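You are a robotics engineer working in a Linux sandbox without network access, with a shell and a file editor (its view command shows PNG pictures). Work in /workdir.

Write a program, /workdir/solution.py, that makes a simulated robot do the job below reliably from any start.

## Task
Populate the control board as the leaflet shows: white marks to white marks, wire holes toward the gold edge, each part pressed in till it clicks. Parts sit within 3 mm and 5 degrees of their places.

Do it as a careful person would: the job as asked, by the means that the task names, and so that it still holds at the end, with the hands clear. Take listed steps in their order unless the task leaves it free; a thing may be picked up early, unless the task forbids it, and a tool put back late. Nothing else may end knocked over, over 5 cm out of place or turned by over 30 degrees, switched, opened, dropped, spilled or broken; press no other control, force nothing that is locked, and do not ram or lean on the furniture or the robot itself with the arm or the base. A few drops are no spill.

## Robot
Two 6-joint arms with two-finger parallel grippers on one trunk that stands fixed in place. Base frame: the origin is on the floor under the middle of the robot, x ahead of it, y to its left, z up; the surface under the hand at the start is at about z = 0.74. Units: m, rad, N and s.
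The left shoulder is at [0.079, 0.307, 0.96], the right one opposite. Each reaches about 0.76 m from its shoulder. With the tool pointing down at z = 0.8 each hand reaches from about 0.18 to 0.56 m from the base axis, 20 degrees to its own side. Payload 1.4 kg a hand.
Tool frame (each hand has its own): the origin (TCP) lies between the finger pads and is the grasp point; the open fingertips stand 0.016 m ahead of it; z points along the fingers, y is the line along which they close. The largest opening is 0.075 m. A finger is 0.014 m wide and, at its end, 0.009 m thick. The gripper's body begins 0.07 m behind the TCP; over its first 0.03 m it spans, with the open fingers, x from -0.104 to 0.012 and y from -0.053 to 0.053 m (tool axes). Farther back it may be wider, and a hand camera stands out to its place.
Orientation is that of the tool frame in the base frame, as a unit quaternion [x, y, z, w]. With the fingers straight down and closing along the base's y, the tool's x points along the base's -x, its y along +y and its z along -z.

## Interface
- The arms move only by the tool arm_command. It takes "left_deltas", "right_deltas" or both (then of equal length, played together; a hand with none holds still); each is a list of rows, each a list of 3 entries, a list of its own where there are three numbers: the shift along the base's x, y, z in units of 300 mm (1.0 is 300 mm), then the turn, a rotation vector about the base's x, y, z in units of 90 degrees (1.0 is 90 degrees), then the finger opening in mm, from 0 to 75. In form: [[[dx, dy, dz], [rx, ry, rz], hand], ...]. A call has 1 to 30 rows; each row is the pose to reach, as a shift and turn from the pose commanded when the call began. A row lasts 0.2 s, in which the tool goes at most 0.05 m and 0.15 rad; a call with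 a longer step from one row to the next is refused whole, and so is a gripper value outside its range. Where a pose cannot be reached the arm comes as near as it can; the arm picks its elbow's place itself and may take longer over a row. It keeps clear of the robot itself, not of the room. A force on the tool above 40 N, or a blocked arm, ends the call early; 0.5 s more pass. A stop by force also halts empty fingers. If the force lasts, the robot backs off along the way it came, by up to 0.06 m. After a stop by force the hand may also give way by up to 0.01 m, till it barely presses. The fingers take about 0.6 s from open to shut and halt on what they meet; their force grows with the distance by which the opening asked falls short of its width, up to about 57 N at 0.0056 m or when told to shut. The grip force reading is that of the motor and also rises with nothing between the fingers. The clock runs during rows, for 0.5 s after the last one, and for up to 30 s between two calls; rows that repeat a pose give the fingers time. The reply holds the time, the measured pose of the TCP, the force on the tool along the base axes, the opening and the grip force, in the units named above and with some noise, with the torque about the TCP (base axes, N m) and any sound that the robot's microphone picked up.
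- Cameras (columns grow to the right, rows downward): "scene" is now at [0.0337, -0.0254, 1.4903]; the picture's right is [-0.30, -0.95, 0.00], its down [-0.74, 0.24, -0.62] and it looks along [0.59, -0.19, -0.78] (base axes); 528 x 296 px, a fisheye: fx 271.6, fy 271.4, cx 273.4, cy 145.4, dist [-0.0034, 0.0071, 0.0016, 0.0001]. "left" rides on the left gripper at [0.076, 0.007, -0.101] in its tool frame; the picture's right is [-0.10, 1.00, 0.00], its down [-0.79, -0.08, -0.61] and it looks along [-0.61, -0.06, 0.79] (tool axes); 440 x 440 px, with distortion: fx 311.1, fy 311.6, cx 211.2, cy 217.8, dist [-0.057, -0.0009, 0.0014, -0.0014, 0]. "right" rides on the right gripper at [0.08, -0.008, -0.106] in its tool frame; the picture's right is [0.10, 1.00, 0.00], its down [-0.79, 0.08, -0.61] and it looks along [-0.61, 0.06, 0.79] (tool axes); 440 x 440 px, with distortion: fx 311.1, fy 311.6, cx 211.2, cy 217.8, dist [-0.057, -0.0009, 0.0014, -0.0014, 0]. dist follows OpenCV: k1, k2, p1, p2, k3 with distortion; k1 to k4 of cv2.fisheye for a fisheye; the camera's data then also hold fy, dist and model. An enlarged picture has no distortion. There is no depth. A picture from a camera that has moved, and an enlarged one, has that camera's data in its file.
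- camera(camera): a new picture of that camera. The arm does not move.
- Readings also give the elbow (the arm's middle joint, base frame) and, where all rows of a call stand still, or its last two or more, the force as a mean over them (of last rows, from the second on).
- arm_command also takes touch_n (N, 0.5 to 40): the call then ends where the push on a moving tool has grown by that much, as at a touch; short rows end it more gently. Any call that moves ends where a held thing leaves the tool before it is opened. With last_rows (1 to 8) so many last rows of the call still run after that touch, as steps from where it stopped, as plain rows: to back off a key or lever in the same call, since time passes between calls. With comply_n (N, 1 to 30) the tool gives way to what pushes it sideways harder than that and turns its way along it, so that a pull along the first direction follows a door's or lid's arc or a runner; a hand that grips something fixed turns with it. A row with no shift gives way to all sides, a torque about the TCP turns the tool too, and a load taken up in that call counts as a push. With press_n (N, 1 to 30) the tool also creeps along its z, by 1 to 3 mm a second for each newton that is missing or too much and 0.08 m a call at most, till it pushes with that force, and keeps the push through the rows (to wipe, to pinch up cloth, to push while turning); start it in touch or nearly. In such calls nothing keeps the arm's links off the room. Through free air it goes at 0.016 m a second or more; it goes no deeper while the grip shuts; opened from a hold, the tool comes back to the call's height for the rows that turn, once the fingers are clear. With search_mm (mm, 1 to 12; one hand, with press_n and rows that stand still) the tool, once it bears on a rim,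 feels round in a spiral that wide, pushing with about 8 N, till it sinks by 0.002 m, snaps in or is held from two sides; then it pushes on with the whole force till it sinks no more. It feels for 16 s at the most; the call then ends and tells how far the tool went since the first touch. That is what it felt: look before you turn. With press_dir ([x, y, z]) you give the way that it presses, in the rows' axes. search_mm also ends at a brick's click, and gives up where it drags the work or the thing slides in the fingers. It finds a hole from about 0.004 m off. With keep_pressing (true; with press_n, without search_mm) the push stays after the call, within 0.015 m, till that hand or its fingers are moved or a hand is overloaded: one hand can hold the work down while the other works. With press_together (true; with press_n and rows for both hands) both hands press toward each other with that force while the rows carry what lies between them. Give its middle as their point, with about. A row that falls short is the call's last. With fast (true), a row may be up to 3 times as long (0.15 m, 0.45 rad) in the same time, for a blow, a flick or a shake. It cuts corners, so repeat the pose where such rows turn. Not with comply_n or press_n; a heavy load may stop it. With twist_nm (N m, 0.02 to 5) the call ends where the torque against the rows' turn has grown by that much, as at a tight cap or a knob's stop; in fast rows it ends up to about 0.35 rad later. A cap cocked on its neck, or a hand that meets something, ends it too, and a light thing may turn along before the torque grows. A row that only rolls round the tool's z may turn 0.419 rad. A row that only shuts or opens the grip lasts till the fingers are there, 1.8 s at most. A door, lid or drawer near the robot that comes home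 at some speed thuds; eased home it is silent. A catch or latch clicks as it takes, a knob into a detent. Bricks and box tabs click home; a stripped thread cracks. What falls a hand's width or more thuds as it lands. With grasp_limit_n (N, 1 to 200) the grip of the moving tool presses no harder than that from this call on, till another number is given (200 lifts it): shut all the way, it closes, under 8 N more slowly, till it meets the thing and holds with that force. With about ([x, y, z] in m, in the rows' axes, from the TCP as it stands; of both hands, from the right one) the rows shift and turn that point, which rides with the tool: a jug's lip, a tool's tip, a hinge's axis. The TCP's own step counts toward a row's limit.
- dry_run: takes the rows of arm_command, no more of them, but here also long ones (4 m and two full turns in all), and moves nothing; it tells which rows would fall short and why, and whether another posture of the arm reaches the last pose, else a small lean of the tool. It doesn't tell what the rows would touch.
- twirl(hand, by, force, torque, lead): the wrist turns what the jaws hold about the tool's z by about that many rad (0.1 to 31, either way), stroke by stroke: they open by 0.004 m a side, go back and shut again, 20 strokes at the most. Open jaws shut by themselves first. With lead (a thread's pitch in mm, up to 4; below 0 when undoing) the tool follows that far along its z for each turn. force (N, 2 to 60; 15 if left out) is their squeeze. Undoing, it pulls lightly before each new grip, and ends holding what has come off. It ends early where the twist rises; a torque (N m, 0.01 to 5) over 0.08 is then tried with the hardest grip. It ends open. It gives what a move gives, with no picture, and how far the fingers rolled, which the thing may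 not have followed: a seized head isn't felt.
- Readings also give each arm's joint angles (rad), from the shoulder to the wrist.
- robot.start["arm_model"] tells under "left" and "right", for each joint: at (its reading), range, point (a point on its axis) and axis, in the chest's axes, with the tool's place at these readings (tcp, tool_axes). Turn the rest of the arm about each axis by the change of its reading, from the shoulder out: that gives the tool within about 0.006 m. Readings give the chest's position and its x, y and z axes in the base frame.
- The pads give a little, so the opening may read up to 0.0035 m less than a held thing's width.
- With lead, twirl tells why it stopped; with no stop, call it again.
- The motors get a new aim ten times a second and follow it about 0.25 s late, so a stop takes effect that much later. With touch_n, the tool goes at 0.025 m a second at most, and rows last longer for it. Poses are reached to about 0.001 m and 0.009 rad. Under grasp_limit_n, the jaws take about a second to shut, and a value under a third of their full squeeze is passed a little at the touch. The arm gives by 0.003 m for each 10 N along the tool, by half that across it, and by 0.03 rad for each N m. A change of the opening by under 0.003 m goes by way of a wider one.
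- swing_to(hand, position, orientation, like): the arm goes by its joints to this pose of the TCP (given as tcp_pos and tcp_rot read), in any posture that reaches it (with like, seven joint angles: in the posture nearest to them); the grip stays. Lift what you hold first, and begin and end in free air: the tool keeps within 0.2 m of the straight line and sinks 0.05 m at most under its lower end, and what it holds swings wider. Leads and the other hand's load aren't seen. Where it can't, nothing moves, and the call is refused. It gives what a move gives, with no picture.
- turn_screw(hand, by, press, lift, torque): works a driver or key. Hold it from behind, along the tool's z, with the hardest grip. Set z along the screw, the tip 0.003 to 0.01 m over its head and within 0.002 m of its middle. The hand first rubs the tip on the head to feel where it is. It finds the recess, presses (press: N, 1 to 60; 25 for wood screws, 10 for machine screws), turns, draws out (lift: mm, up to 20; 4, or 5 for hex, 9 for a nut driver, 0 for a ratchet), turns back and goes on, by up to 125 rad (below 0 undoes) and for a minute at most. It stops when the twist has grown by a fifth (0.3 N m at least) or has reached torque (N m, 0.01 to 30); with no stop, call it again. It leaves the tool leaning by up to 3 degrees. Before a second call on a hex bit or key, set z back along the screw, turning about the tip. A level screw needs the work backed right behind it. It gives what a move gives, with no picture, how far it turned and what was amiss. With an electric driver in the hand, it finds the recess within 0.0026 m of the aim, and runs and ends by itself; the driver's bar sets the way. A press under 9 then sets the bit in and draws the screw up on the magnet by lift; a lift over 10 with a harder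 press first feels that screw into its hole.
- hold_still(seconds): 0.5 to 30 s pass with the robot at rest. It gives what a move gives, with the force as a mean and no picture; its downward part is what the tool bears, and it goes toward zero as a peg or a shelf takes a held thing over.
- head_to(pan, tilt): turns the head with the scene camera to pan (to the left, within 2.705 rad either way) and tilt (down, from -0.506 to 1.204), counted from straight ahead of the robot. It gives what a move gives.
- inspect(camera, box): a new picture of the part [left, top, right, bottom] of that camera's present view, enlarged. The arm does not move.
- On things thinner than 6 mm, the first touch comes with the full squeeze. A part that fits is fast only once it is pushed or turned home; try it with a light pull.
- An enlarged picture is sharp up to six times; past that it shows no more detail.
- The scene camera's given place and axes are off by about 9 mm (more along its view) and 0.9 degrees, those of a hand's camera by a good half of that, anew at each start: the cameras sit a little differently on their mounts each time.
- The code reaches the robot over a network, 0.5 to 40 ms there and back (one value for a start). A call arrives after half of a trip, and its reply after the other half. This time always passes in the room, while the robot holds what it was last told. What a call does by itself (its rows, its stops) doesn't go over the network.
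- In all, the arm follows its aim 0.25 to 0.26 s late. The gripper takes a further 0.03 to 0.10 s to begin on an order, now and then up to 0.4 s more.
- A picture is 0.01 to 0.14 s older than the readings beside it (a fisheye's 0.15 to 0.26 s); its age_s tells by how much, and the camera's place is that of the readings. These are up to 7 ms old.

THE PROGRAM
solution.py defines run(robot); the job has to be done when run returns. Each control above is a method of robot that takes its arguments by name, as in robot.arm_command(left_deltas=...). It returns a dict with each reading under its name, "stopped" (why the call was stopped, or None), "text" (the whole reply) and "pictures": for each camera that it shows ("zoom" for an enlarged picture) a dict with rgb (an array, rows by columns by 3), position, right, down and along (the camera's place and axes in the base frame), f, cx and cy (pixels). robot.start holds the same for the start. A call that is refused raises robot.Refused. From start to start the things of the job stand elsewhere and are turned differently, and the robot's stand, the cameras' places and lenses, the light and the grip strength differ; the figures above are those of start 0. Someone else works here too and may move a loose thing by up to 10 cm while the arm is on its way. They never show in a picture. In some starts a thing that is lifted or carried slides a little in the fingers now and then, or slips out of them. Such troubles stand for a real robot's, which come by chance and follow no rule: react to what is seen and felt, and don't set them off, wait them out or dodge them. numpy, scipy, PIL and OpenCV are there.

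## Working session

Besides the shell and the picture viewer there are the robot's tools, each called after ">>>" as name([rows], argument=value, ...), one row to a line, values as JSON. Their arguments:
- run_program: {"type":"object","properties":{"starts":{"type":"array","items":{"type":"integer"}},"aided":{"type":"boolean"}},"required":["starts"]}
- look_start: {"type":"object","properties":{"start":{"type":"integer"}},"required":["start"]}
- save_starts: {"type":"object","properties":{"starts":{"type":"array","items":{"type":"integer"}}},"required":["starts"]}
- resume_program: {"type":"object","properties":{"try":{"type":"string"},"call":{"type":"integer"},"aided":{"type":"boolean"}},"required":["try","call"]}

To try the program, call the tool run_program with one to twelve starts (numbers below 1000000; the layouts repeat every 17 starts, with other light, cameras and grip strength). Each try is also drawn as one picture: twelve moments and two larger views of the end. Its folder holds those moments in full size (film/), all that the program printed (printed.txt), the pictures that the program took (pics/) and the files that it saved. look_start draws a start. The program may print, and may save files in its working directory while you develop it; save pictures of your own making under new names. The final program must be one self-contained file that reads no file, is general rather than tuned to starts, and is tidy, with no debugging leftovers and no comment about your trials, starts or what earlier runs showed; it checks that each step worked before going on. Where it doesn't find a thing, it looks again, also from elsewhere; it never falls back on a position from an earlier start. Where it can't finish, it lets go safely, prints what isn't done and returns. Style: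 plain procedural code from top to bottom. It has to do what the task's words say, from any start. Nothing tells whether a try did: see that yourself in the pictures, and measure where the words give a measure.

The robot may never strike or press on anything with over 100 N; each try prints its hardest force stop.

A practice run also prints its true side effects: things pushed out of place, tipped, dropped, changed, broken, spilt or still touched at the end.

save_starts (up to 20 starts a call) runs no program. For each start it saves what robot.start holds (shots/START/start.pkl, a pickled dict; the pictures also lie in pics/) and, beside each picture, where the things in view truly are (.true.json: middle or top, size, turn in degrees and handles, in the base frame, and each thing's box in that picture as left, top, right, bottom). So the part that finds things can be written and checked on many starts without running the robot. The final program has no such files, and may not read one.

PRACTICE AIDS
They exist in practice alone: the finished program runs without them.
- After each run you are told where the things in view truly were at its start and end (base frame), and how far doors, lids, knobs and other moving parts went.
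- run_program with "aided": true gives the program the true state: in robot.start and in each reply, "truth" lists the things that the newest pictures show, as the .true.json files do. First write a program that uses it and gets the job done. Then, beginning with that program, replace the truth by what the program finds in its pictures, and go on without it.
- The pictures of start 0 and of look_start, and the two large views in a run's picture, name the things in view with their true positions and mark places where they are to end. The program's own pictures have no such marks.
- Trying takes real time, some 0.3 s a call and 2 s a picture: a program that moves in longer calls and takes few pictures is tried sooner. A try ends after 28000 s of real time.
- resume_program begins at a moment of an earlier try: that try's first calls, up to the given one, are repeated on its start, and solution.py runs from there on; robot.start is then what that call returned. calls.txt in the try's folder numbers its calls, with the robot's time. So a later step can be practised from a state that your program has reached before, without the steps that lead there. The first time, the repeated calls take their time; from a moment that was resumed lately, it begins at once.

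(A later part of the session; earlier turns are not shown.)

```bash
cd /workdir && cat src/50_plan.py src/60_pick.py
```

```text
# ---------------------------------------------------------------- grasps
# A grasp is the tool's pose in the part's frame.

# The boxes on which the fingers may lie (mm): the axes along which they may close, the box's size, the height of its
# middle, its turn about x (degrees) and what it costs to use it.
GRIPS = {"long chip": [((0, 1), (16, 52, 6), 7.3, 0, 0)], "short chip": [((0, 1), (16, 36.8, 6), 7.3, 0, 0)],
         "capacitor": [((0,), (18, 18, 16), 23, 0, 0), ((0,), (18, 18, 16), 26, 0, 0), ((0,), (18, 18, 16), 34, 0, 0.1)],
         "relay": [((0, 1), (21, 28, 24), 17.5, 0, 0)],
         "fuse": [((0, 1), (6, 19, 9), 15.5, 0, 0), ((1,), (6, 20, 19), 10, 90, 1),
                  ((1,), (6, 26, 8), 10, 50, 3), ((1,), (6, 26, 8), 10, -50, 3)],
         "grey plug": [((0, 1), (15, 22.3, 15), 14.5, 0, 0)], "green plug": [((0, 1), (15, 32.5, 15), 14.5, 0, 0)],
         "spacer": [((0,), (12, 12, 13), 15.3, 0, 0)], "display": [((0,), (28, 62, 6.5), 7.35, 0, 0)]}
PAD = np.array([(x, 0, z) for x in np.linspace(-7.5, 6.5, 15) for z in np.linspace(0.5, 15.5, 16)])
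REGRASP = 3


@functools.cache
def grasps_of(name):
    """All grasps of a part, with their widths and how much worse each is than a deep one."""
    found = []
    for axes, size, height, twist, flaw in GRIPS.get(name) or GRIPS[kind(name)]:
        for axis, quarter in itertools.product(axes, range(4)):
            closing = np.eye(3)[axis]
            down = rot(closing * quarter * np.pi / 2) @ -Z
            extent = abs(down @ size)
            for sign, tilt, share in itertools.product((1, -1), range(-55, 56, 5), (1, 0.75, 0.6)):
                depth, z = share * min(extent - 0.6, 16), rot(closing * np.radians(tilt)) @ down
                if name in ROUND and quarter % 2 and depth < extent / 2 + 2:
                    continue
                R = np.c_[np.cross(sign * closing, z), sign * closing, z]
                pad = PAD @ R.T
                sunk = pad @ down - (pad @ down).max() + depth
                shift = down * (sunk[sunk > 0].mean() - extent / 2) - pad[sunk > 0].mean(0)
                found.append((at(0, 0, height) @ turn(X, twist) @ pose(shift / 1000, R), size[axis] / 1000,
                              flaw + (1.5 + 3 * (extent < 7 and kind(name) == "fuse")) * (1 - share) + 0.4 * (size[axis] > 35)))
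    return [np.array(column) for column in zip(*found)]


def alike(name, T, grasped):
    """The poses (..., k, 4, 4) that look the same as T, as far as that makes a difference to a grasp or a placing."""
    step = 15 if name in ROUND else 360 if grasped else SYMMETRY.get(kind(name), 360)
    return np.asarray(T)[..., None, :, :] @ np.array([turn(Z, degrees) for degrees in range(0, 360, step)])


def tightness(T, widths):
    """0 where the gripper has room to spare, 1 where it has little, 4 where it barely fits, and else infinite."""
    costs, tight = np.zeros(len(T)), np.arange(len(T))
    for cost, less, swell, slack in ((1, 0, 1, 1), (4, 0, 0, 1), (np.inf, 0.0035, 0, 0)):
        tight = tight[clearance(T[tight], widths[tight] - less, swell, slack) < 0.0002]
        costs[tight] = cost
    return costs


def pose_costs(hand, poses, grasps, widths, exact=False):
    """What it costs (n, m) to hold a part at each of the poses with each of the grasps; infinite where it can't be."""
    up = poses[:, 2, :3]
    costs = np.full((len(poses), len(grasps)), np.inf)
    i, j = np.nonzero((abs(up @ grasps[:, :3, 1].T) < 0.2) & (up @ grasps[:, :3, 2].T < -0.5))
    T = poses[i] @ grasps[j]
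    free = np.minimum(room(hand, T), room(hand, raised(T, 0.03)) + 0.02)
    i, j, T, free = (values[free > 0.04] for values in (i, j, T, free))
    for first in range(0, len(T), 4000):
        k = slice(first, first + 4000)
        costs[i[k], j[k]] = (0.8 * tightness(T[k], widths[j[k]]) + (1.5 + 2 * exact) * (1 + T[k, 2, 2]) + 20 * T[k, 2, 1] ** 2
                             + (2 + exact) * np.maximum(0, 1 - free[k] / 0.3) ** 2)
    return costs


def blade_angle(grasps):
    """How far (degrees) a held part's underside points from along the fingers toward the camera's side."""
    return np.degrees(np.arctan2(-grasps[..., 2, 0], -grasps[..., 2, 2]))


def can_pivot(name, grasps):
    pad = grasps[..., :3, 3] + 0.0125 * grasps[..., :3, 2]
    return (kind(name) == "fuse") & (abs(blade_angle(grasps) - 70) < 36) & (abs(grasps[..., 1, 1]) > 0.9) & (pad[..., 2] > 0.012)


def wipe(hand, start, end, hinge=0.0125 * Z, reach=0.0155):
    """The tool's poses that swing a fuse's blades from one angle to another on the far wall of an empty socket, or None.

    The fuse turns about the hinge, a point of the tool that lies at reach from the blades' tips.
    """
    for tilt, wall in itertools.product((50, 45, 40), ("J6", "J4")):
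        slant = np.radians(np.linspace(start, end, 7) - tilt)
        ahead = np.where(slant > 0, reach * np.sin(slant), (reach - 0.004) * np.tan(slant))
        places = np.c_[0.0085 + ahead, 0 * slant, 0.004 + reach * np.cos(np.maximum(slant, 0))]
        path = np.array([SOCKETS[wall][1] @ pose(p) @ turn(Y, -tilt) @ DOWN @ pose(-hinge) for p in places])
        if min(room(hand, path).min(), room(hand, raised(path, 0.03)).min()) > 0.1 and clearance(path, 0.019, 0, 0).min() > -0.002:
            return path
    return None


def after_pivot(hand, goal):
    """The cost of seating a fuse after a pivot, and the best angle of its blades."""
    grasps, widths, flaws = grasps_of("fuse")
    costs = pose_costs(hand, alike("fuse", goal, False), grasps, widths, True).min(0) + flaws
    costs[(abs(blade_angle(grasps) - 25) > 16) | (widths < 0.01) | (wipe(hand, 90, 20) is None)] = np.inf
    return costs.min(), blade_angle(grasps[costs.argmin()])


def seating_costs(hand, name, goal, grasps, widths):
    """What it costs to seat a part from each grasp, with a pivot in the fingers where that helps."""
    costs = pose_costs(hand, alike(name, goal, False), grasps, widths, True).min(0)
    if can_pivot(name, grasps).any():
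        costs = np.where(can_pivot(name, grasps), np.minimum(costs, blade_angle(grasps) / 90 + after_pivot(hand, goal)[0]), costs)
    return costs


def layovers(name, up):
    """Poses in which a part can rest on free table to be gripped anew; up is its present upward axis."""
    body, faces = SHAPES[name], RESTS[kind(name)]
    spots = np.array([(x, y, TABLE) for x in np.arange(-0.1, 0.24, 0.02) for y in np.arange(-0.44, 0.45, 0.02)])
    ring = np.array([(r * np.cos(a), r * np.sin(a), 0) for r in np.linspace(0, body["radius"], 4) for a in np.arange(16) * np.pi / 8])
    spots = spots[(abs(height_under(spots[:, None] + ring, 4) - TABLE) < 0.001).all(1)]
    crowd = (height_under(spots[:, None] + ring * 0.07 / body["radius"], 5) > TABLE + 0.001).mean(1)
    chosen = []
    for spot in spots[np.argsort(crowd + 1.5 * abs(spots[:, 1] - S["base"][1, 3]) + 2 * abs(spots[:, 0] - S["base"][0, 3] - 0.42))]:
        if len(chosen) < 20 and all(norm(spot - other) > 0.07 for other in chosen):
            chosen.append(spot)
    if name == "capacitor":
        faces = (3,)
    elif resting(name, faces[0])[2, :3] @ up > 0.7 or kind(name) == "fuse" and abs(up[0]) > 0.7:
        faces = faces[:1]
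    return np.array([pose(spot) @ turn(Z, yaw) @ resting(name, face) for spot in chosen for face in faces
                     for yaw in range(0, 360, 360 if name in ROUND and face in (0, 5) else 30)])


def leaning(name, T):
    """The poses (..., k, 4, 4) in which a part may be let go to come to rest at T: a capacitor may lean on an end."""
    leans = [np.eye(4)] + [at(0, -9, end) @ turn(X, degrees * (1 if end else -1)) @ at(0, 9, -end)
                           for end in (0, 46) for degrees in (15, 30, 42) if name == "capacitor"]
    return np.asarray(T)[..., None, :, :] @ np.array(leans)


def holding_costs(hand, name, poses, grasps, widths):
    poses = alike(name, poses, True)
    return pose_costs(hand, poses.reshape(-1, 4, 4), grasps, widths).reshape(*poses.shape[:2], -1).min(1)


def ways_on(name, goal, up):
    """Layovers, the cost of finishing from each, and for each hand the cost of finishing from each grasp."""
    grasps, widths, flaws = grasps_of(name)
    stops = layovers(name, up)
    holding = np.array([holding_costs(hand, name, stops, grasps, widths) for hand in SIDE])
    onward = np.array([seating_costs(hand, name, goal, grasps, widths) for hand in SIDE])
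    for _ in range(3):
        rest = REGRASP + (holding + (onward + flaws)[:, None]).min((0, 2))
        onward = np.minimum(onward, (holding + rest[:, None]).min(1))
    return stops, rest, onward


def toppling_costs(name, grasps):
    """What it costs to lay a capacitor down from a grasp that doesn't let it lie level; other parts can't be."""
    slant = np.minimum(abs(blade_angle(grasps) + 38), abs(blade_angle(grasps) - 142))
    return np.where((slant < 41) & (name == "capacitor"), REGRASP + 0.5 + slant / 30, np.inf)


def reachable(hand, T):
    """Ask the robot whether the arm would get to T without meeting its own body."""
    q = joints_for(hand, T)
    path = [*np.linspace(joints(hand), lifted(hand, q, 0.2), 12)[1:], lifted(hand, q, T[2, 3] + 0.04), q]
    return f"{len(path)} (" not in call("dry_run", **rows_to(hand, path))["text"]


def grasp_choices(thing, goal):
    """The ways to take a loose part on toward its goal, the best first: cost, hand, the tool's pose and the width."""
    name = thing["name"]
    map_heights(but=thing)
    grasps, widths, flaws = grasps_of(name)
    poses = alike(name, thing["T"], True)
    picking = np.array([pose_costs(hand, poses, grasps, widths) + flaws for hand in SIDE])
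    onward = np.array([seating_costs(hand, name, goal, grasps, widths) for hand in SIDE])
    costs = picking + np.minimum(onward, toppling_costs(name, grasps))[:, None]
    if costs.min() > REGRASP + 1 + 3 * (name == "capacitor"):
        costs = np.minimum(costs, picking + ways_on(name, goal, thing["T"][2, :3])[2][:, None])
    order = np.unravel_index(np.argsort(costs, axis=None)[:40], costs.shape)
    return [(costs[h, k, g], list(SIDE)[h], poses[k] @ grasps[g], widths[g]) for h, k, g in zip(*order) if costs[h, k, g] < np.inf]


# ---------------------------------------------------------------- taking a part

NEARBY = np.diag([0.008, 0.008, 0.1, 0.003, 0.003, 0.0008]) ** 2


def look_over():
    """One sharp picture of the whole bench from the head, with both arms out of the way."""
    for hand in SIDE:
        park(hand)
    return stitched([zoom("scene", [x, y, TABLE], 0.19) for x in (-0.03, 0.21) for y in (-0.42, -0.14, 0.14, 0.42)])


def look_again():
    """Find all parts that aren't seated yet anew."""
    view, S["loose"] = look_over(), []
    S["loose"] = survey(view, [step[0] for step in S["steps"]])
    dbg("survey", [(t["name"], round(float(t["score"]), 2)) for t in S["loose"]])
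    map_heights()


def seen_from_hand(hand, thing):
    """How the hand's camera finds a loose part moved from where it was noted (a shift and a turn about z), or None."""
    name, point = thing["name"], middle_of(thing)
    view = zoom(hand, point, SHAPES[name]["radius"] + 0.026)
    view["screens"] = finger_screens(hand) + screens([other for other in S["loose"] + S["fixed"] if other is not thing])
    spun = lambda degrees: pose(point) @ turn(Z, degrees) @ pose(-point)
    score, T = locate(view, name, point, 0.016, [spun(degrees) @ thing["T"] for degrees in (0, -12, 12)], NEARBY)
    if kind(name) in ("chip", "plug"):
        other, U = locate(view, name, point, 0.016, [spun(180) @ thing["T"]], NEARBY)
        score, T = (other, U) if other > score + 0.04 else (score, T)
    yaw = 0 if name in ROUND and abs(T[2, 2]) > 0.9 else np.degrees(gap(thing["T"], T)[2])
    dbg("seen", name, score=score, shift=(apply(T, SHAPES[name]["middle"]) - point) * 1e3, yaw=yaw, draw=(view, name, T))
    return pose(apply(T, SHAPES[name]["middle"]) - point) @ spun(yaw) if score > 0.62 else None


def tip_height(T):
    return apply(T, [[-0.0075, 0, 0.0155], [0.0065, 0, 0.0155]])[:, 2].min() - TABLE


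def holds(hand):
    """Whether the fingers still stand as far apart as the part is wide."""
    held = S[hand]["held"]
    return bool(held) and -0.0045 < S["now"][hand + "_finger_gap"] - held["width"] < 0.0025


def held_pose(hand):
    return tool(hand) @ inv(S[hand]["held"]["grasp"])


def spare_room(T, width):
    """How much wider (mm) than a part the fingers can open with the tool at T."""
    return {0: 10, 1: 6}.get(tightness(T[None], np.array([width]))[0], 4)


def let_go(hand):
    width, S[hand]["held"] = S[hand]["held"]["width"], None
    set_fingers(hand, 1000 * width + spare_room(tool(hand), width) - 1)


def approach(hand, thing, T, width):
    """Hover over a loose part and look at it; gives its move from where it was noted, or None if the plan is void."""
    top = apply(thing["T"], SHAPES[thing["name"]]["corners"])[:, 2].max() - TABLE
    set_fingers(hand, 1000 * width + 25)
    if not travel(hand, raised(T, top - tip_height(T) + 0.025)):
        return None
    moved = seen_from_hand(hand, thing)
    if moved is None:
        rise(hand, 0.03)
        look_again()
    elif norm(apply(moved, middle_of(thing)) - middle_of(thing)) > 0.009 or norm(rotvec(moved[:3, :3])) > 0.2:
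        thing["T"] = raised(moved @ thing["T"], thing["T"][2, 3] - (moved @ thing["T"])[2, 3])
        return None
    return moved


def pick(hand, thing, T, width):
    """Grip a loose part with the tool at T and lift it; tells whether the hand holds it."""
    name, body = thing["name"], SHAPES[thing["name"]]
    spare = spare_room(T, width)
    above, height = apply(thing["T"], body["corners"])[:, 2].max() - TABLE - tip_height(T), tip_height(T)
    moved = approach(hand, thing, T, width)
    if moved is None:
        return False
    spot, T = moved @ thing["T"], moved @ T
    S[hand]["opening"] = min(75, 1000 * width + spare)
    settle(hand, raised(T, above + 0.004), 0.0002 * spare, 0.002, 5)
    on_table = height < 0.0025
    glide(hand, raised(T, -(height + 0.002) * on_table), 0.008)
    dbg("down", miss=gap(T, tool(hand)) * 1e3, height=height * 1e3, spare=spare)
    if tool(hand)[2, 3] - T[2, 3] < 0.004:
        miss = gap(tool(hand), T)
        if on_table:
            spot = raised(spot, -miss[5] + height)
        elif abs(miss[5]) > 0.0012 or norm(miss[3:5]) > 0.002:
            settle(hand, T, 0.002, 0.0012, 2)
            dbg("down again", miss=gap(T, tool(hand)) * 1e3)
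        set_fingers(hand, 0, grasp_limit_n=200)
        grasp = inv(spot) @ tool(hand)
        middle = grasp[:3, 3] - grasp[:3, 1] * (grasp[:3, 1] @ (grasp[:3, 3] - body["middle"]))
        S[hand]["held"] = {"name": name, "grasp": pose(middle, (inv(spot) @ T)[:3, :3]), "width": width}
        dbg("shut", gap=S["now"][hand + "_finger_gap"] * 1e3, width=width * 1e3)
        if not holds(hand):
            S[hand]["held"] = None
            set_fingers(hand, 1000 * width + spare)
    rise(hand, above + 0.012)
    return holds(hand)


def measure_grasp(hand):
    """Measure in a picture how the part lies in the fingers; gives how well the picture bears it out."""
    held = S[hand]["held"]
    body, prior = SHAPES[held["name"]], inv(held["grasp"])
    view = zoom(hand, apply(tool(hand) @ prior, body["middle"]), body["radius"] + 0.008)
    view["T"] = S[hand]["mount"]
    view["screens"] = [(finger, inv(tool(hand)) @ T, margin) for finger, T, margin in finger_screens(hand)]
    doubt, fits = np.diag([0.015, 0.15, 0.015, 0.004, 0.0006, 0.004]) ** 2, []
    for pitch, x, z in itertools.product((0, -15, 15), (0, -4, 4), (0, 4)):
        start = at(x, 0, 10 + z) @ turn(Y, pitch) @ at(0, 0, -10) @ prior
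        T, cover, score = fit_shape(view, body, start, doubt, (6, 3, 2, 1), prior)
        d = gap(prior, T)
        fits.append((score - 0.01 * np.sqrt(d @ np.linalg.solve(doubt, d)), T))
    score, T = max(fits, key=lambda fit: fit[0])
    dbg("grasp", score=score, change=np.r_[gap(prior, T)[:3], apply(T, body["middle"]) - apply(prior, body["middle"])] * 1e3, draw=(view, held["name"], T))
    note(prior=prior, fitted=T, part=held["name"])
    held["grasp"] = inv(T)
    return score


def put_down(hand, goal):
    """Set the held part on the table where it can best be gripped anew; tells whether that worked."""
    held = S[hand]["held"]
    name = held["name"]
    stops, rest, _ = ways_on(name, goal, held_pose(hand)[2, :3])
    poses = alike(name, leaning(name, stops), False)
    costs = pose_costs(hand, poses.reshape(-1, 4, 4), held["grasp"][None], np.array([held["width"]])).reshape(poses.shape[:3])
    costs += np.minimum(rest, 50)[:, None, None] + 2 * abs(poses[..., 2, 2]) * (name == "capacitor")
    for index in np.argsort(costs, axis=None)[:20]:
        choice = np.unravel_index(index, costs.shape)
        T = poses[choice] @ held["grasp"]
        if costs[choice] < np.inf and reachable(hand, T):
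            break
    else:
        return False
    dbg("layover", cost=costs[choice], at=stops[choice[0]][:3, 3] * 1e3, lean=choice[1])
    if not travel(hand, raised(T, 0.012)) or not holds(hand):
        return False
    glide(hand, raised(T, -0.002), 0.006)
    dbg("set down", miss=gap(T, tool(hand)) * 1e3)
    let_go(hand)
    rise(hand, 0.035)
    S["loose"].append({"name": name, "T": stops[choice[0]]})
    return True
```

```bash
cd /workdir && cat src/00_head.py src/25_job.py src/40_room.py
```

```text
"""Populate the control board in the order of its leaflet.

All places are given in the board's frame: the origin is the middle of the board's top face, z points up and
the gold edge lies toward -x. Lengths are in m, unless a table says mm.
"""
import functools
import itertools

import cv2
import numpy as np
from scipy.spatial import ConvexHull, cKDTree
from scipy.spatial.transform import Rotation

S = {}  # all that is known about the robot and the bench
SIDE = {"left": 1, "right": -1}
TABLE = -0.016
X, Y, Z = np.eye(3)


# ---------------------------------------------------------------- poses (4 x 4 matrices)

def rot(v):
    return cv2.Rodrigues(np.asarray(v, float))[0]


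def rotvec(R):
    return Rotation.from_matrix(R).as_rotvec()


def pose(p=(0, 0, 0), R=np.eye(3)):
    T = np.eye(4)
    T[:3, :3], T[:3, 3] = R, p
    return T


def turn(axis, degrees):
    return pose(R=rot(np.radians(degrees) * axis))


def inv(T):
    return pose(-T[:3, :3].T @ T[:3, 3], T[:3, :3].T)


def apply(T, points):
    return np.asarray(points) @ T[:3, :3].T + T[:3, 3]


def nudge(T, d):
    """T turned about its own origin by d[:3] and shifted by d[3:]."""
    return pose(T[:3, 3] + d[3:], rot(d[:3]) @ T[:3, :3])


def gap(A, B):
    """The nudge that takes A to B."""
    return np.r_[rotvec(B[:3, :3] @ A[:3, :3].T), B[:3, 3] - A[:3, 3]]


def raised(T, height):
    return pose([0, 0, height]) @ T


def norm(v):
    return np.linalg.norm(v, axis=-1)



def at(x, y, z):
    return pose(np.array([x, y, z]) / 1000)


SOCKETS = {"U1": ("U1", at(0, 68, 0)), "U2": ("U2", at(0, -22, 0)),
           "C1": ("C", at(-52, 88, 0)), "C2": ("C", at(-52, 24, 0)), "C3": ("C", at(-52, -40, 0)),
           "K1": ("K", at(58, 100, 0)), "K2": ("K", at(58, 54, 0)), "K3": ("K", at(58, 8, 0)), "K4": ("K", at(58, -38, 0)),
           "10 A": ("F", at(-12, -99, 0)), "20 A": ("F", at(-39, -99, 0)), "3 A": ("F", at(-66, -99, 0)),
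           "J4": ("J4", at(26, -96, 0)), "J6": ("J6", at(66, -96, 0)),
           "left pin": ("pin", at(0, 110, 0)), "right pin": ("pin", at(0, 26, 0))}

# The leaflet's steps: the part, its socket, and its pose in that socket.
LYING = at(0, 23, 11) @ turn(X, 90)
JOB = [("long chip", "U1", at(0, 0, 0.5)), ("short chip", "U2", at(0, 0, 0.5)),
       ("capacitor", "C1", LYING), ("capacitor", "C2", LYING), ("capacitor", "C3", LYING),
       ("black relay", "K1", at(0, 0, 1.5)), ("orange relay", "K2", at(0, 0, 1.5)),
       ("orange relay", "K3", at(0, 0, 1.5)), ("black relay", "K4", at(0, 0, 1.5)),
       ("red fuse", "10 A", at(0, 0, 1)), ("yellow fuse", "20 A", at(0, 0, 1)), ("purple fuse", "3 A", at(0, 0, 1)),
       ("grey plug", "J4", at(0, 0, 0.5)), ("green plug", "J6", at(0, 0, 0.5)),
       ("spacer", "left pin", at(0, 0, 0)), ("spacer", "right pin", at(0, 0, 0)),
       ("display", "right pin", at(0, 42, 21.8))]

# The faces that each kind of part can rest on (see resting), the usual one first.
RESTS = {"chip": (0, 5, 1, 2), "capacitor": (0, 3, 5), "relay": (0, 1, 3, 5), "fuse": (1, 3, 5),
         "plug": (0, 1, 2, 3, 4, 5), "spacer": (0, 3), "display": (0, 5)}
# The least turn about its z (degrees) after which a part looks the same.
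SYMMETRY = {"relay": 180, "fuse": 180, "display": 180, "capacitor": 1, "spacer": 1}
ROUND = ("capacitor", "spacer")


def kind(name):
    return name.split()[-1]


# ---------------------------------------------------------------- room for the gripper

MAP_CORNER, MAP_CELLS = np.array([-0.5, -0.85]), (1000, 1700)


def along(corners, step):
    corners = np.array(corners, float)
    return np.vstack([np.linspace(a, b, int(np.ceil(norm(b - a) / step)), endpoint=False)
                      for a, b in zip(corners, corners[1:])] + [corners[-1:]])


def gripper_points():
    """Points on the gripper: x, y, z with the fingers shut, the finger they ride on, and which swollen map they use."""
    tips = [(x, y * s, z, s, 0) for x, z in along([(6.5, -12), (6.5, 15.5), (-7.5, 15.5), (-36, 1)], 4.7)
            for y in (1.5, 6.5, 11.5) for s in (1, -1)]
    roots = [(x, y * s, z, s, 1) for edge in ([(-40, -3), (-95, -48)], [(3, -20), (3, -70)]) for x, z in along(edge, 12)
             for y in (5, 12 - z / 5) for s in (1, -1)]
    body = [(x, y, -70, 0, 3) for x in np.linspace(-97, 5, 6) for y in (-46, -23, 0, 23, 46)]
    camera = [(x, y, z, 0, 3) for x, z in ((25, -112), (45, -112), (70, -106), (90, -103), (99, -115), (90, -133)) for y in (-10, 10)]
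    wrist = [(x, y, z, 0, 3) for z in (-120, -160, -200) for x, y in ((-80, 0), (-8, 0), (-44, 36), (-44, -36))]
    return np.array(tips + roots + body + camera + wrist) * [0.001, 0.001, 0.001, 1, 1]


GRIPPER = gripper_points()
SLACK = 0.035 * np.maximum(norm(GRIPPER[:, :3:2] - [0, 0.0155]) - 0.008, 0)


def map_heights(but=None):
    """Map the height of all that is known, but for one thing, swollen sideways by 2, 5, 8, ... mm."""
    heights = np.full(MAP_CELLS, -0.2, np.float32)
    heights[round((-0.152 - MAP_CORNER[0]) * 1000):] = TABLE
    things = S["fixed"] + S["loose"] + [{"name": name, "T": T} for name, T in [*SOCKETS.values(), ("trunk", S["base"])]]
    hulls = [apply(thing["T"], hull) for thing in things if thing is not but for hull in SHAPES[thing["name"]]["hulls"]]
    for hull in sorted(hulls, key=lambda hull: hull[:, 2].max()):
        cells = cv2.convexHull(np.int32((hull[:, 1::-1] - MAP_CORNER[::-1]) * 16000))
        cv2.fillConvexPoly(heights, cells, hull[:, 2].max(), shift=4)
    maps = [cv2.dilate(heights, np.ones((3, 3)))]
    for _ in range(5):
        maps.append(cv2.dilate(maps[-1], cv2.getStructuringElement(cv2.MORPH_ELLIPSE, (7, 7))))
    S["heights"] = np.array(maps)


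def height_under(points, swell):
    cells = np.int32((points[..., :2] - MAP_CORNER) * 1000 + 0.5)
    return S["heights"].take((swell * MAP_CELLS[0] + cells[..., 0]) * MAP_CELLS[1] + cells[..., 1], mode="clip")


def clearance(T, width, swell=0, slack=1):
    """How far the gripper at the poses T (n, 4, 4), with its fingers this far apart, stays over the bench."""
    local = np.c_[GRIPPER[:, :3], np.ones(len(GRIPPER)), GRIPPER[:, 3] / 2].astype(np.float32)
    frames = np.concatenate([T[:, :3], T[:, :3, 1:2] * np.reshape(width, (-1, 1, 1))], 2).astype(np.float32)
    points = local @ frames.transpose(0, 2, 1)
    return (points[..., 2] - slack * SLACK - height_under(points, GRIPPER[:, 4].astype(int) + swell)).min(1)


# ---------------------------------------------------------------- moving the arms

STIFFNESS = np.array([80, 80, 80, 10, 10, 10])  # N m per rad


def play(q):
    """How far (rad) each motor's aim must be ahead of its joint to overcome the friction."""
    return np.array([2.7, 7.3 + 9 * np.sin(q[1]), 6.5, 3.7, 1.9, 3.6]) / 1000


def rows_to(hand, aims):
    """The rows that send the motors' aim through these joint angles; a turn may grow past half a circle."""
    start, spin, rows = forward(hand, S[hand]["aim"])[0], np.zeros(3), []
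    for aim in aims:
        d = gap(start, forward(hand, aim)[0])
        spin = min(d[:3], d[:3] * (1 - 2 * np.pi / (norm(d[:3]) + 1e-9)), key=lambda other: norm(other - spin))
        rows.append([(d[3:] / 0.3).tolist(), (spin / (np.pi / 2)).tolist(), S[hand]["opening"]])
    return {hand + "_deltas": rows}


def command(hand, aims, **options):
    """Send the aim on its way; in a compliant call the robot adds no trim of its own. Tells whether it got through."""
    arm, rows = S[hand], []
    aims = np.clip(aims, LOW + 0.005, HIGH - 0.005)
    for a, b in zip([arm["aim"], *aims], aims):
        step = gap(forward(hand, a)[0], forward(hand, b)[0])
        rows += list(np.linspace(a, b, 2 + int(max(norm(step[:3]) / 0.135, norm(step[3:]) / 0.044)))[1:])
    for first in range(0, len(rows), 25):
        reply = call("arm_command", **rows_to(hand, rows[first:first + 25]), comply_n=30, **options)
        if reply["stopped"] or "out of reach" in reply["text"]:
            arm["aim"] = joints(hand)
            return False
        arm["aim"] = rows[first:first + 25][-1]
    return True


def follow(hand, path, pace=0.032, free=True):
    """Lead the joints through these angles, ahead of them by their play; tells whether they got through.

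    Unless the way is known to be free, the aim is remembered where it is, however far the arm stays behind it.
    """
    if not np.isfinite(path).all():
        return False
    arm, q = S[hand], along([joints(hand), *path], 0.02)
    poses = [forward(hand, angles)[0] for angles in q]
    steps = np.array([np.zeros(6)] + [gap(A, B) for A, B in zip(poses, poses[1:])])
    time = np.cumsum(np.maximum(norm(steps[:, :3]) / 0.105, norm(steps[:, 3:]) / pace)) + 1e-9
    rows = np.arange(1, time[-1] + 3.2)
    paces = np.cumsum(np.minimum(1, 0.4 * np.minimum(rows, rows[::-1] - 0.6)))
    way = np.clip((arm["aim"] - q[0]) / play(q[0]), -1, 1)
    aims, last, lead = [], q[0], arm["aim"] - q[0]
    for row, t in enumerate(paces / paces[-1] * time[-1]):
        angles = np.array([np.interp(t, time, column) for column in q.T])
        moved = abs(angles - last) > 0.0011
        way, last = np.where(moved, np.sign(angles - last), way), np.where(moved, angles, last)
        lead = lead + (way * play(angles) - lead) * (0.7 if row + 1 < len(paces) else 1)
        aims.append(angles + lead)
    if not command(hand, aims):
        return False
    if free:
        now = joints(hand)
        arm["aim"] = now + np.where(abs(now - q[0]) > 0.003, lead, np.clip(arm["aim"] - now, -play(now), play(now)))
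    return True


def lifted(hand, q, level):
    """The joint angles with the tool raised to at least this level: straight up if it can, or else by the shoulder."""
    T = tool_at(hand, q)
    rise = max(0, level - T[2, 3])
    if room(hand, raised(T, rise)) > 0.02:
        return joints_for(hand, raised(T, rise))
    return q - np.eye(6)[1] * rise / max(0.2, norm((T[:3, 3] - apply(S[hand]["base"], [0.06, 0.3 * SIDE[hand], 0]))[:2]))


def path_clearance(hand, q):
    poses = np.array([tool_at(hand, angles) for angles in along(q, 0.05)])
    least = clearance(poses, S[hand]["opening"] / 1000, 2).min()
    if S[hand]["held"]:
        corners = apply(inv(S[hand]["held"]["grasp"]), SHAPES[S[hand]["held"]["name"]]["corners"][::3])
        points = corners @ poses[:, :3, :3].transpose(0, 2, 1) + poses[:, None, :3, 3]
        least = min(least, (points[..., 2] - height_under(points, 3)).min())
    return least


def travel(hand, T, margin=0.012):
    """Go to T by the lowest clear way: up, across and down."""
    for _ in range(3):
        ends, paths = [joints(hand), joints_for(hand, T)], []
        lowest = min(tool(hand)[2, 3], T[2, 3])
        for level in lowest + np.arange(0, 0.2, 0.015):
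            for between in ([], [np.array([ends[0][0] / 2 + ends[1][0] / 2, 0.4, 1.8, 1.2, 1.57, ends[0][5] / 2 + ends[1][5] / 2])]):
                path = [lifted(hand, q, level) for q in [ends[0], *between, ends[1]]]
                paths.append((path_clearance(hand, path), path))
                if paths[-1][0] > margin:
                    break
            if paths[-1][0] > margin:
                break
        if follow(hand, [*max(paths, key=lambda path: path[0])[1], ends[1]]):
            return True
    return False


def glide(hand, T, pace=0.015, free=True):
    """Go straight from where the tool is measured to T."""
    start = tool(hand)
    return follow(hand, [joints_for(hand, nudge(start, share * gap(start, T))) for share in (0.25, 0.5, 0.75, 1)], pace, free)


def settle(hand, T, across=0.0007, upright=0.0015, tries=8):
    """Go to T, and try again while the tool is measured too far off it."""
    for ease in 1 + 0.08 * np.arange(tries):
        glide(hand, T)
        miss = gap(tool(hand), T) / ease
        if norm(miss[3:5]) < across and abs(miss[5]) < upright and norm(miss[:3]) < 0.02:
            return


def rise(hand, height):
    level = tool(hand)[2, 3] + height
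    for _ in range(3):
        if tool(hand)[2, 3] < level - 0.006:
            glide(hand, tool_at(hand, lifted(hand, joints(hand), level)), 0.01)


def strain(hand, point, force):
    """How far (rad) the motors' aim must be ahead of the joints for the tool to push at this point with this force."""
    _, axes, points = forward(hand, joints(hand))
    return np.cross(axes, apply(inv(S[hand]["base"]), point) - points) @ force / STIFFNESS


def set_fingers(hand, millimetres, **options):
    S[hand]["opening"] = float(np.clip(millimetres, 0, 75))
    return command(hand, [S[hand]["aim"]], **options)


def park(hand):
    """Take the arm aside, out of the other's way and out of the scene camera's view of the table."""
    side = SIDE[hand]
    q = backward(hand, pose([0.14, side * 0.56, 1.0]) @ turn(Z, side * 75) @ DOWN)
    if norm(joints(hand) - q) > 0.15:
        if "heights" in S:
            travel(hand, tool_at(hand, q))
        else:
            follow(hand, [q])
```

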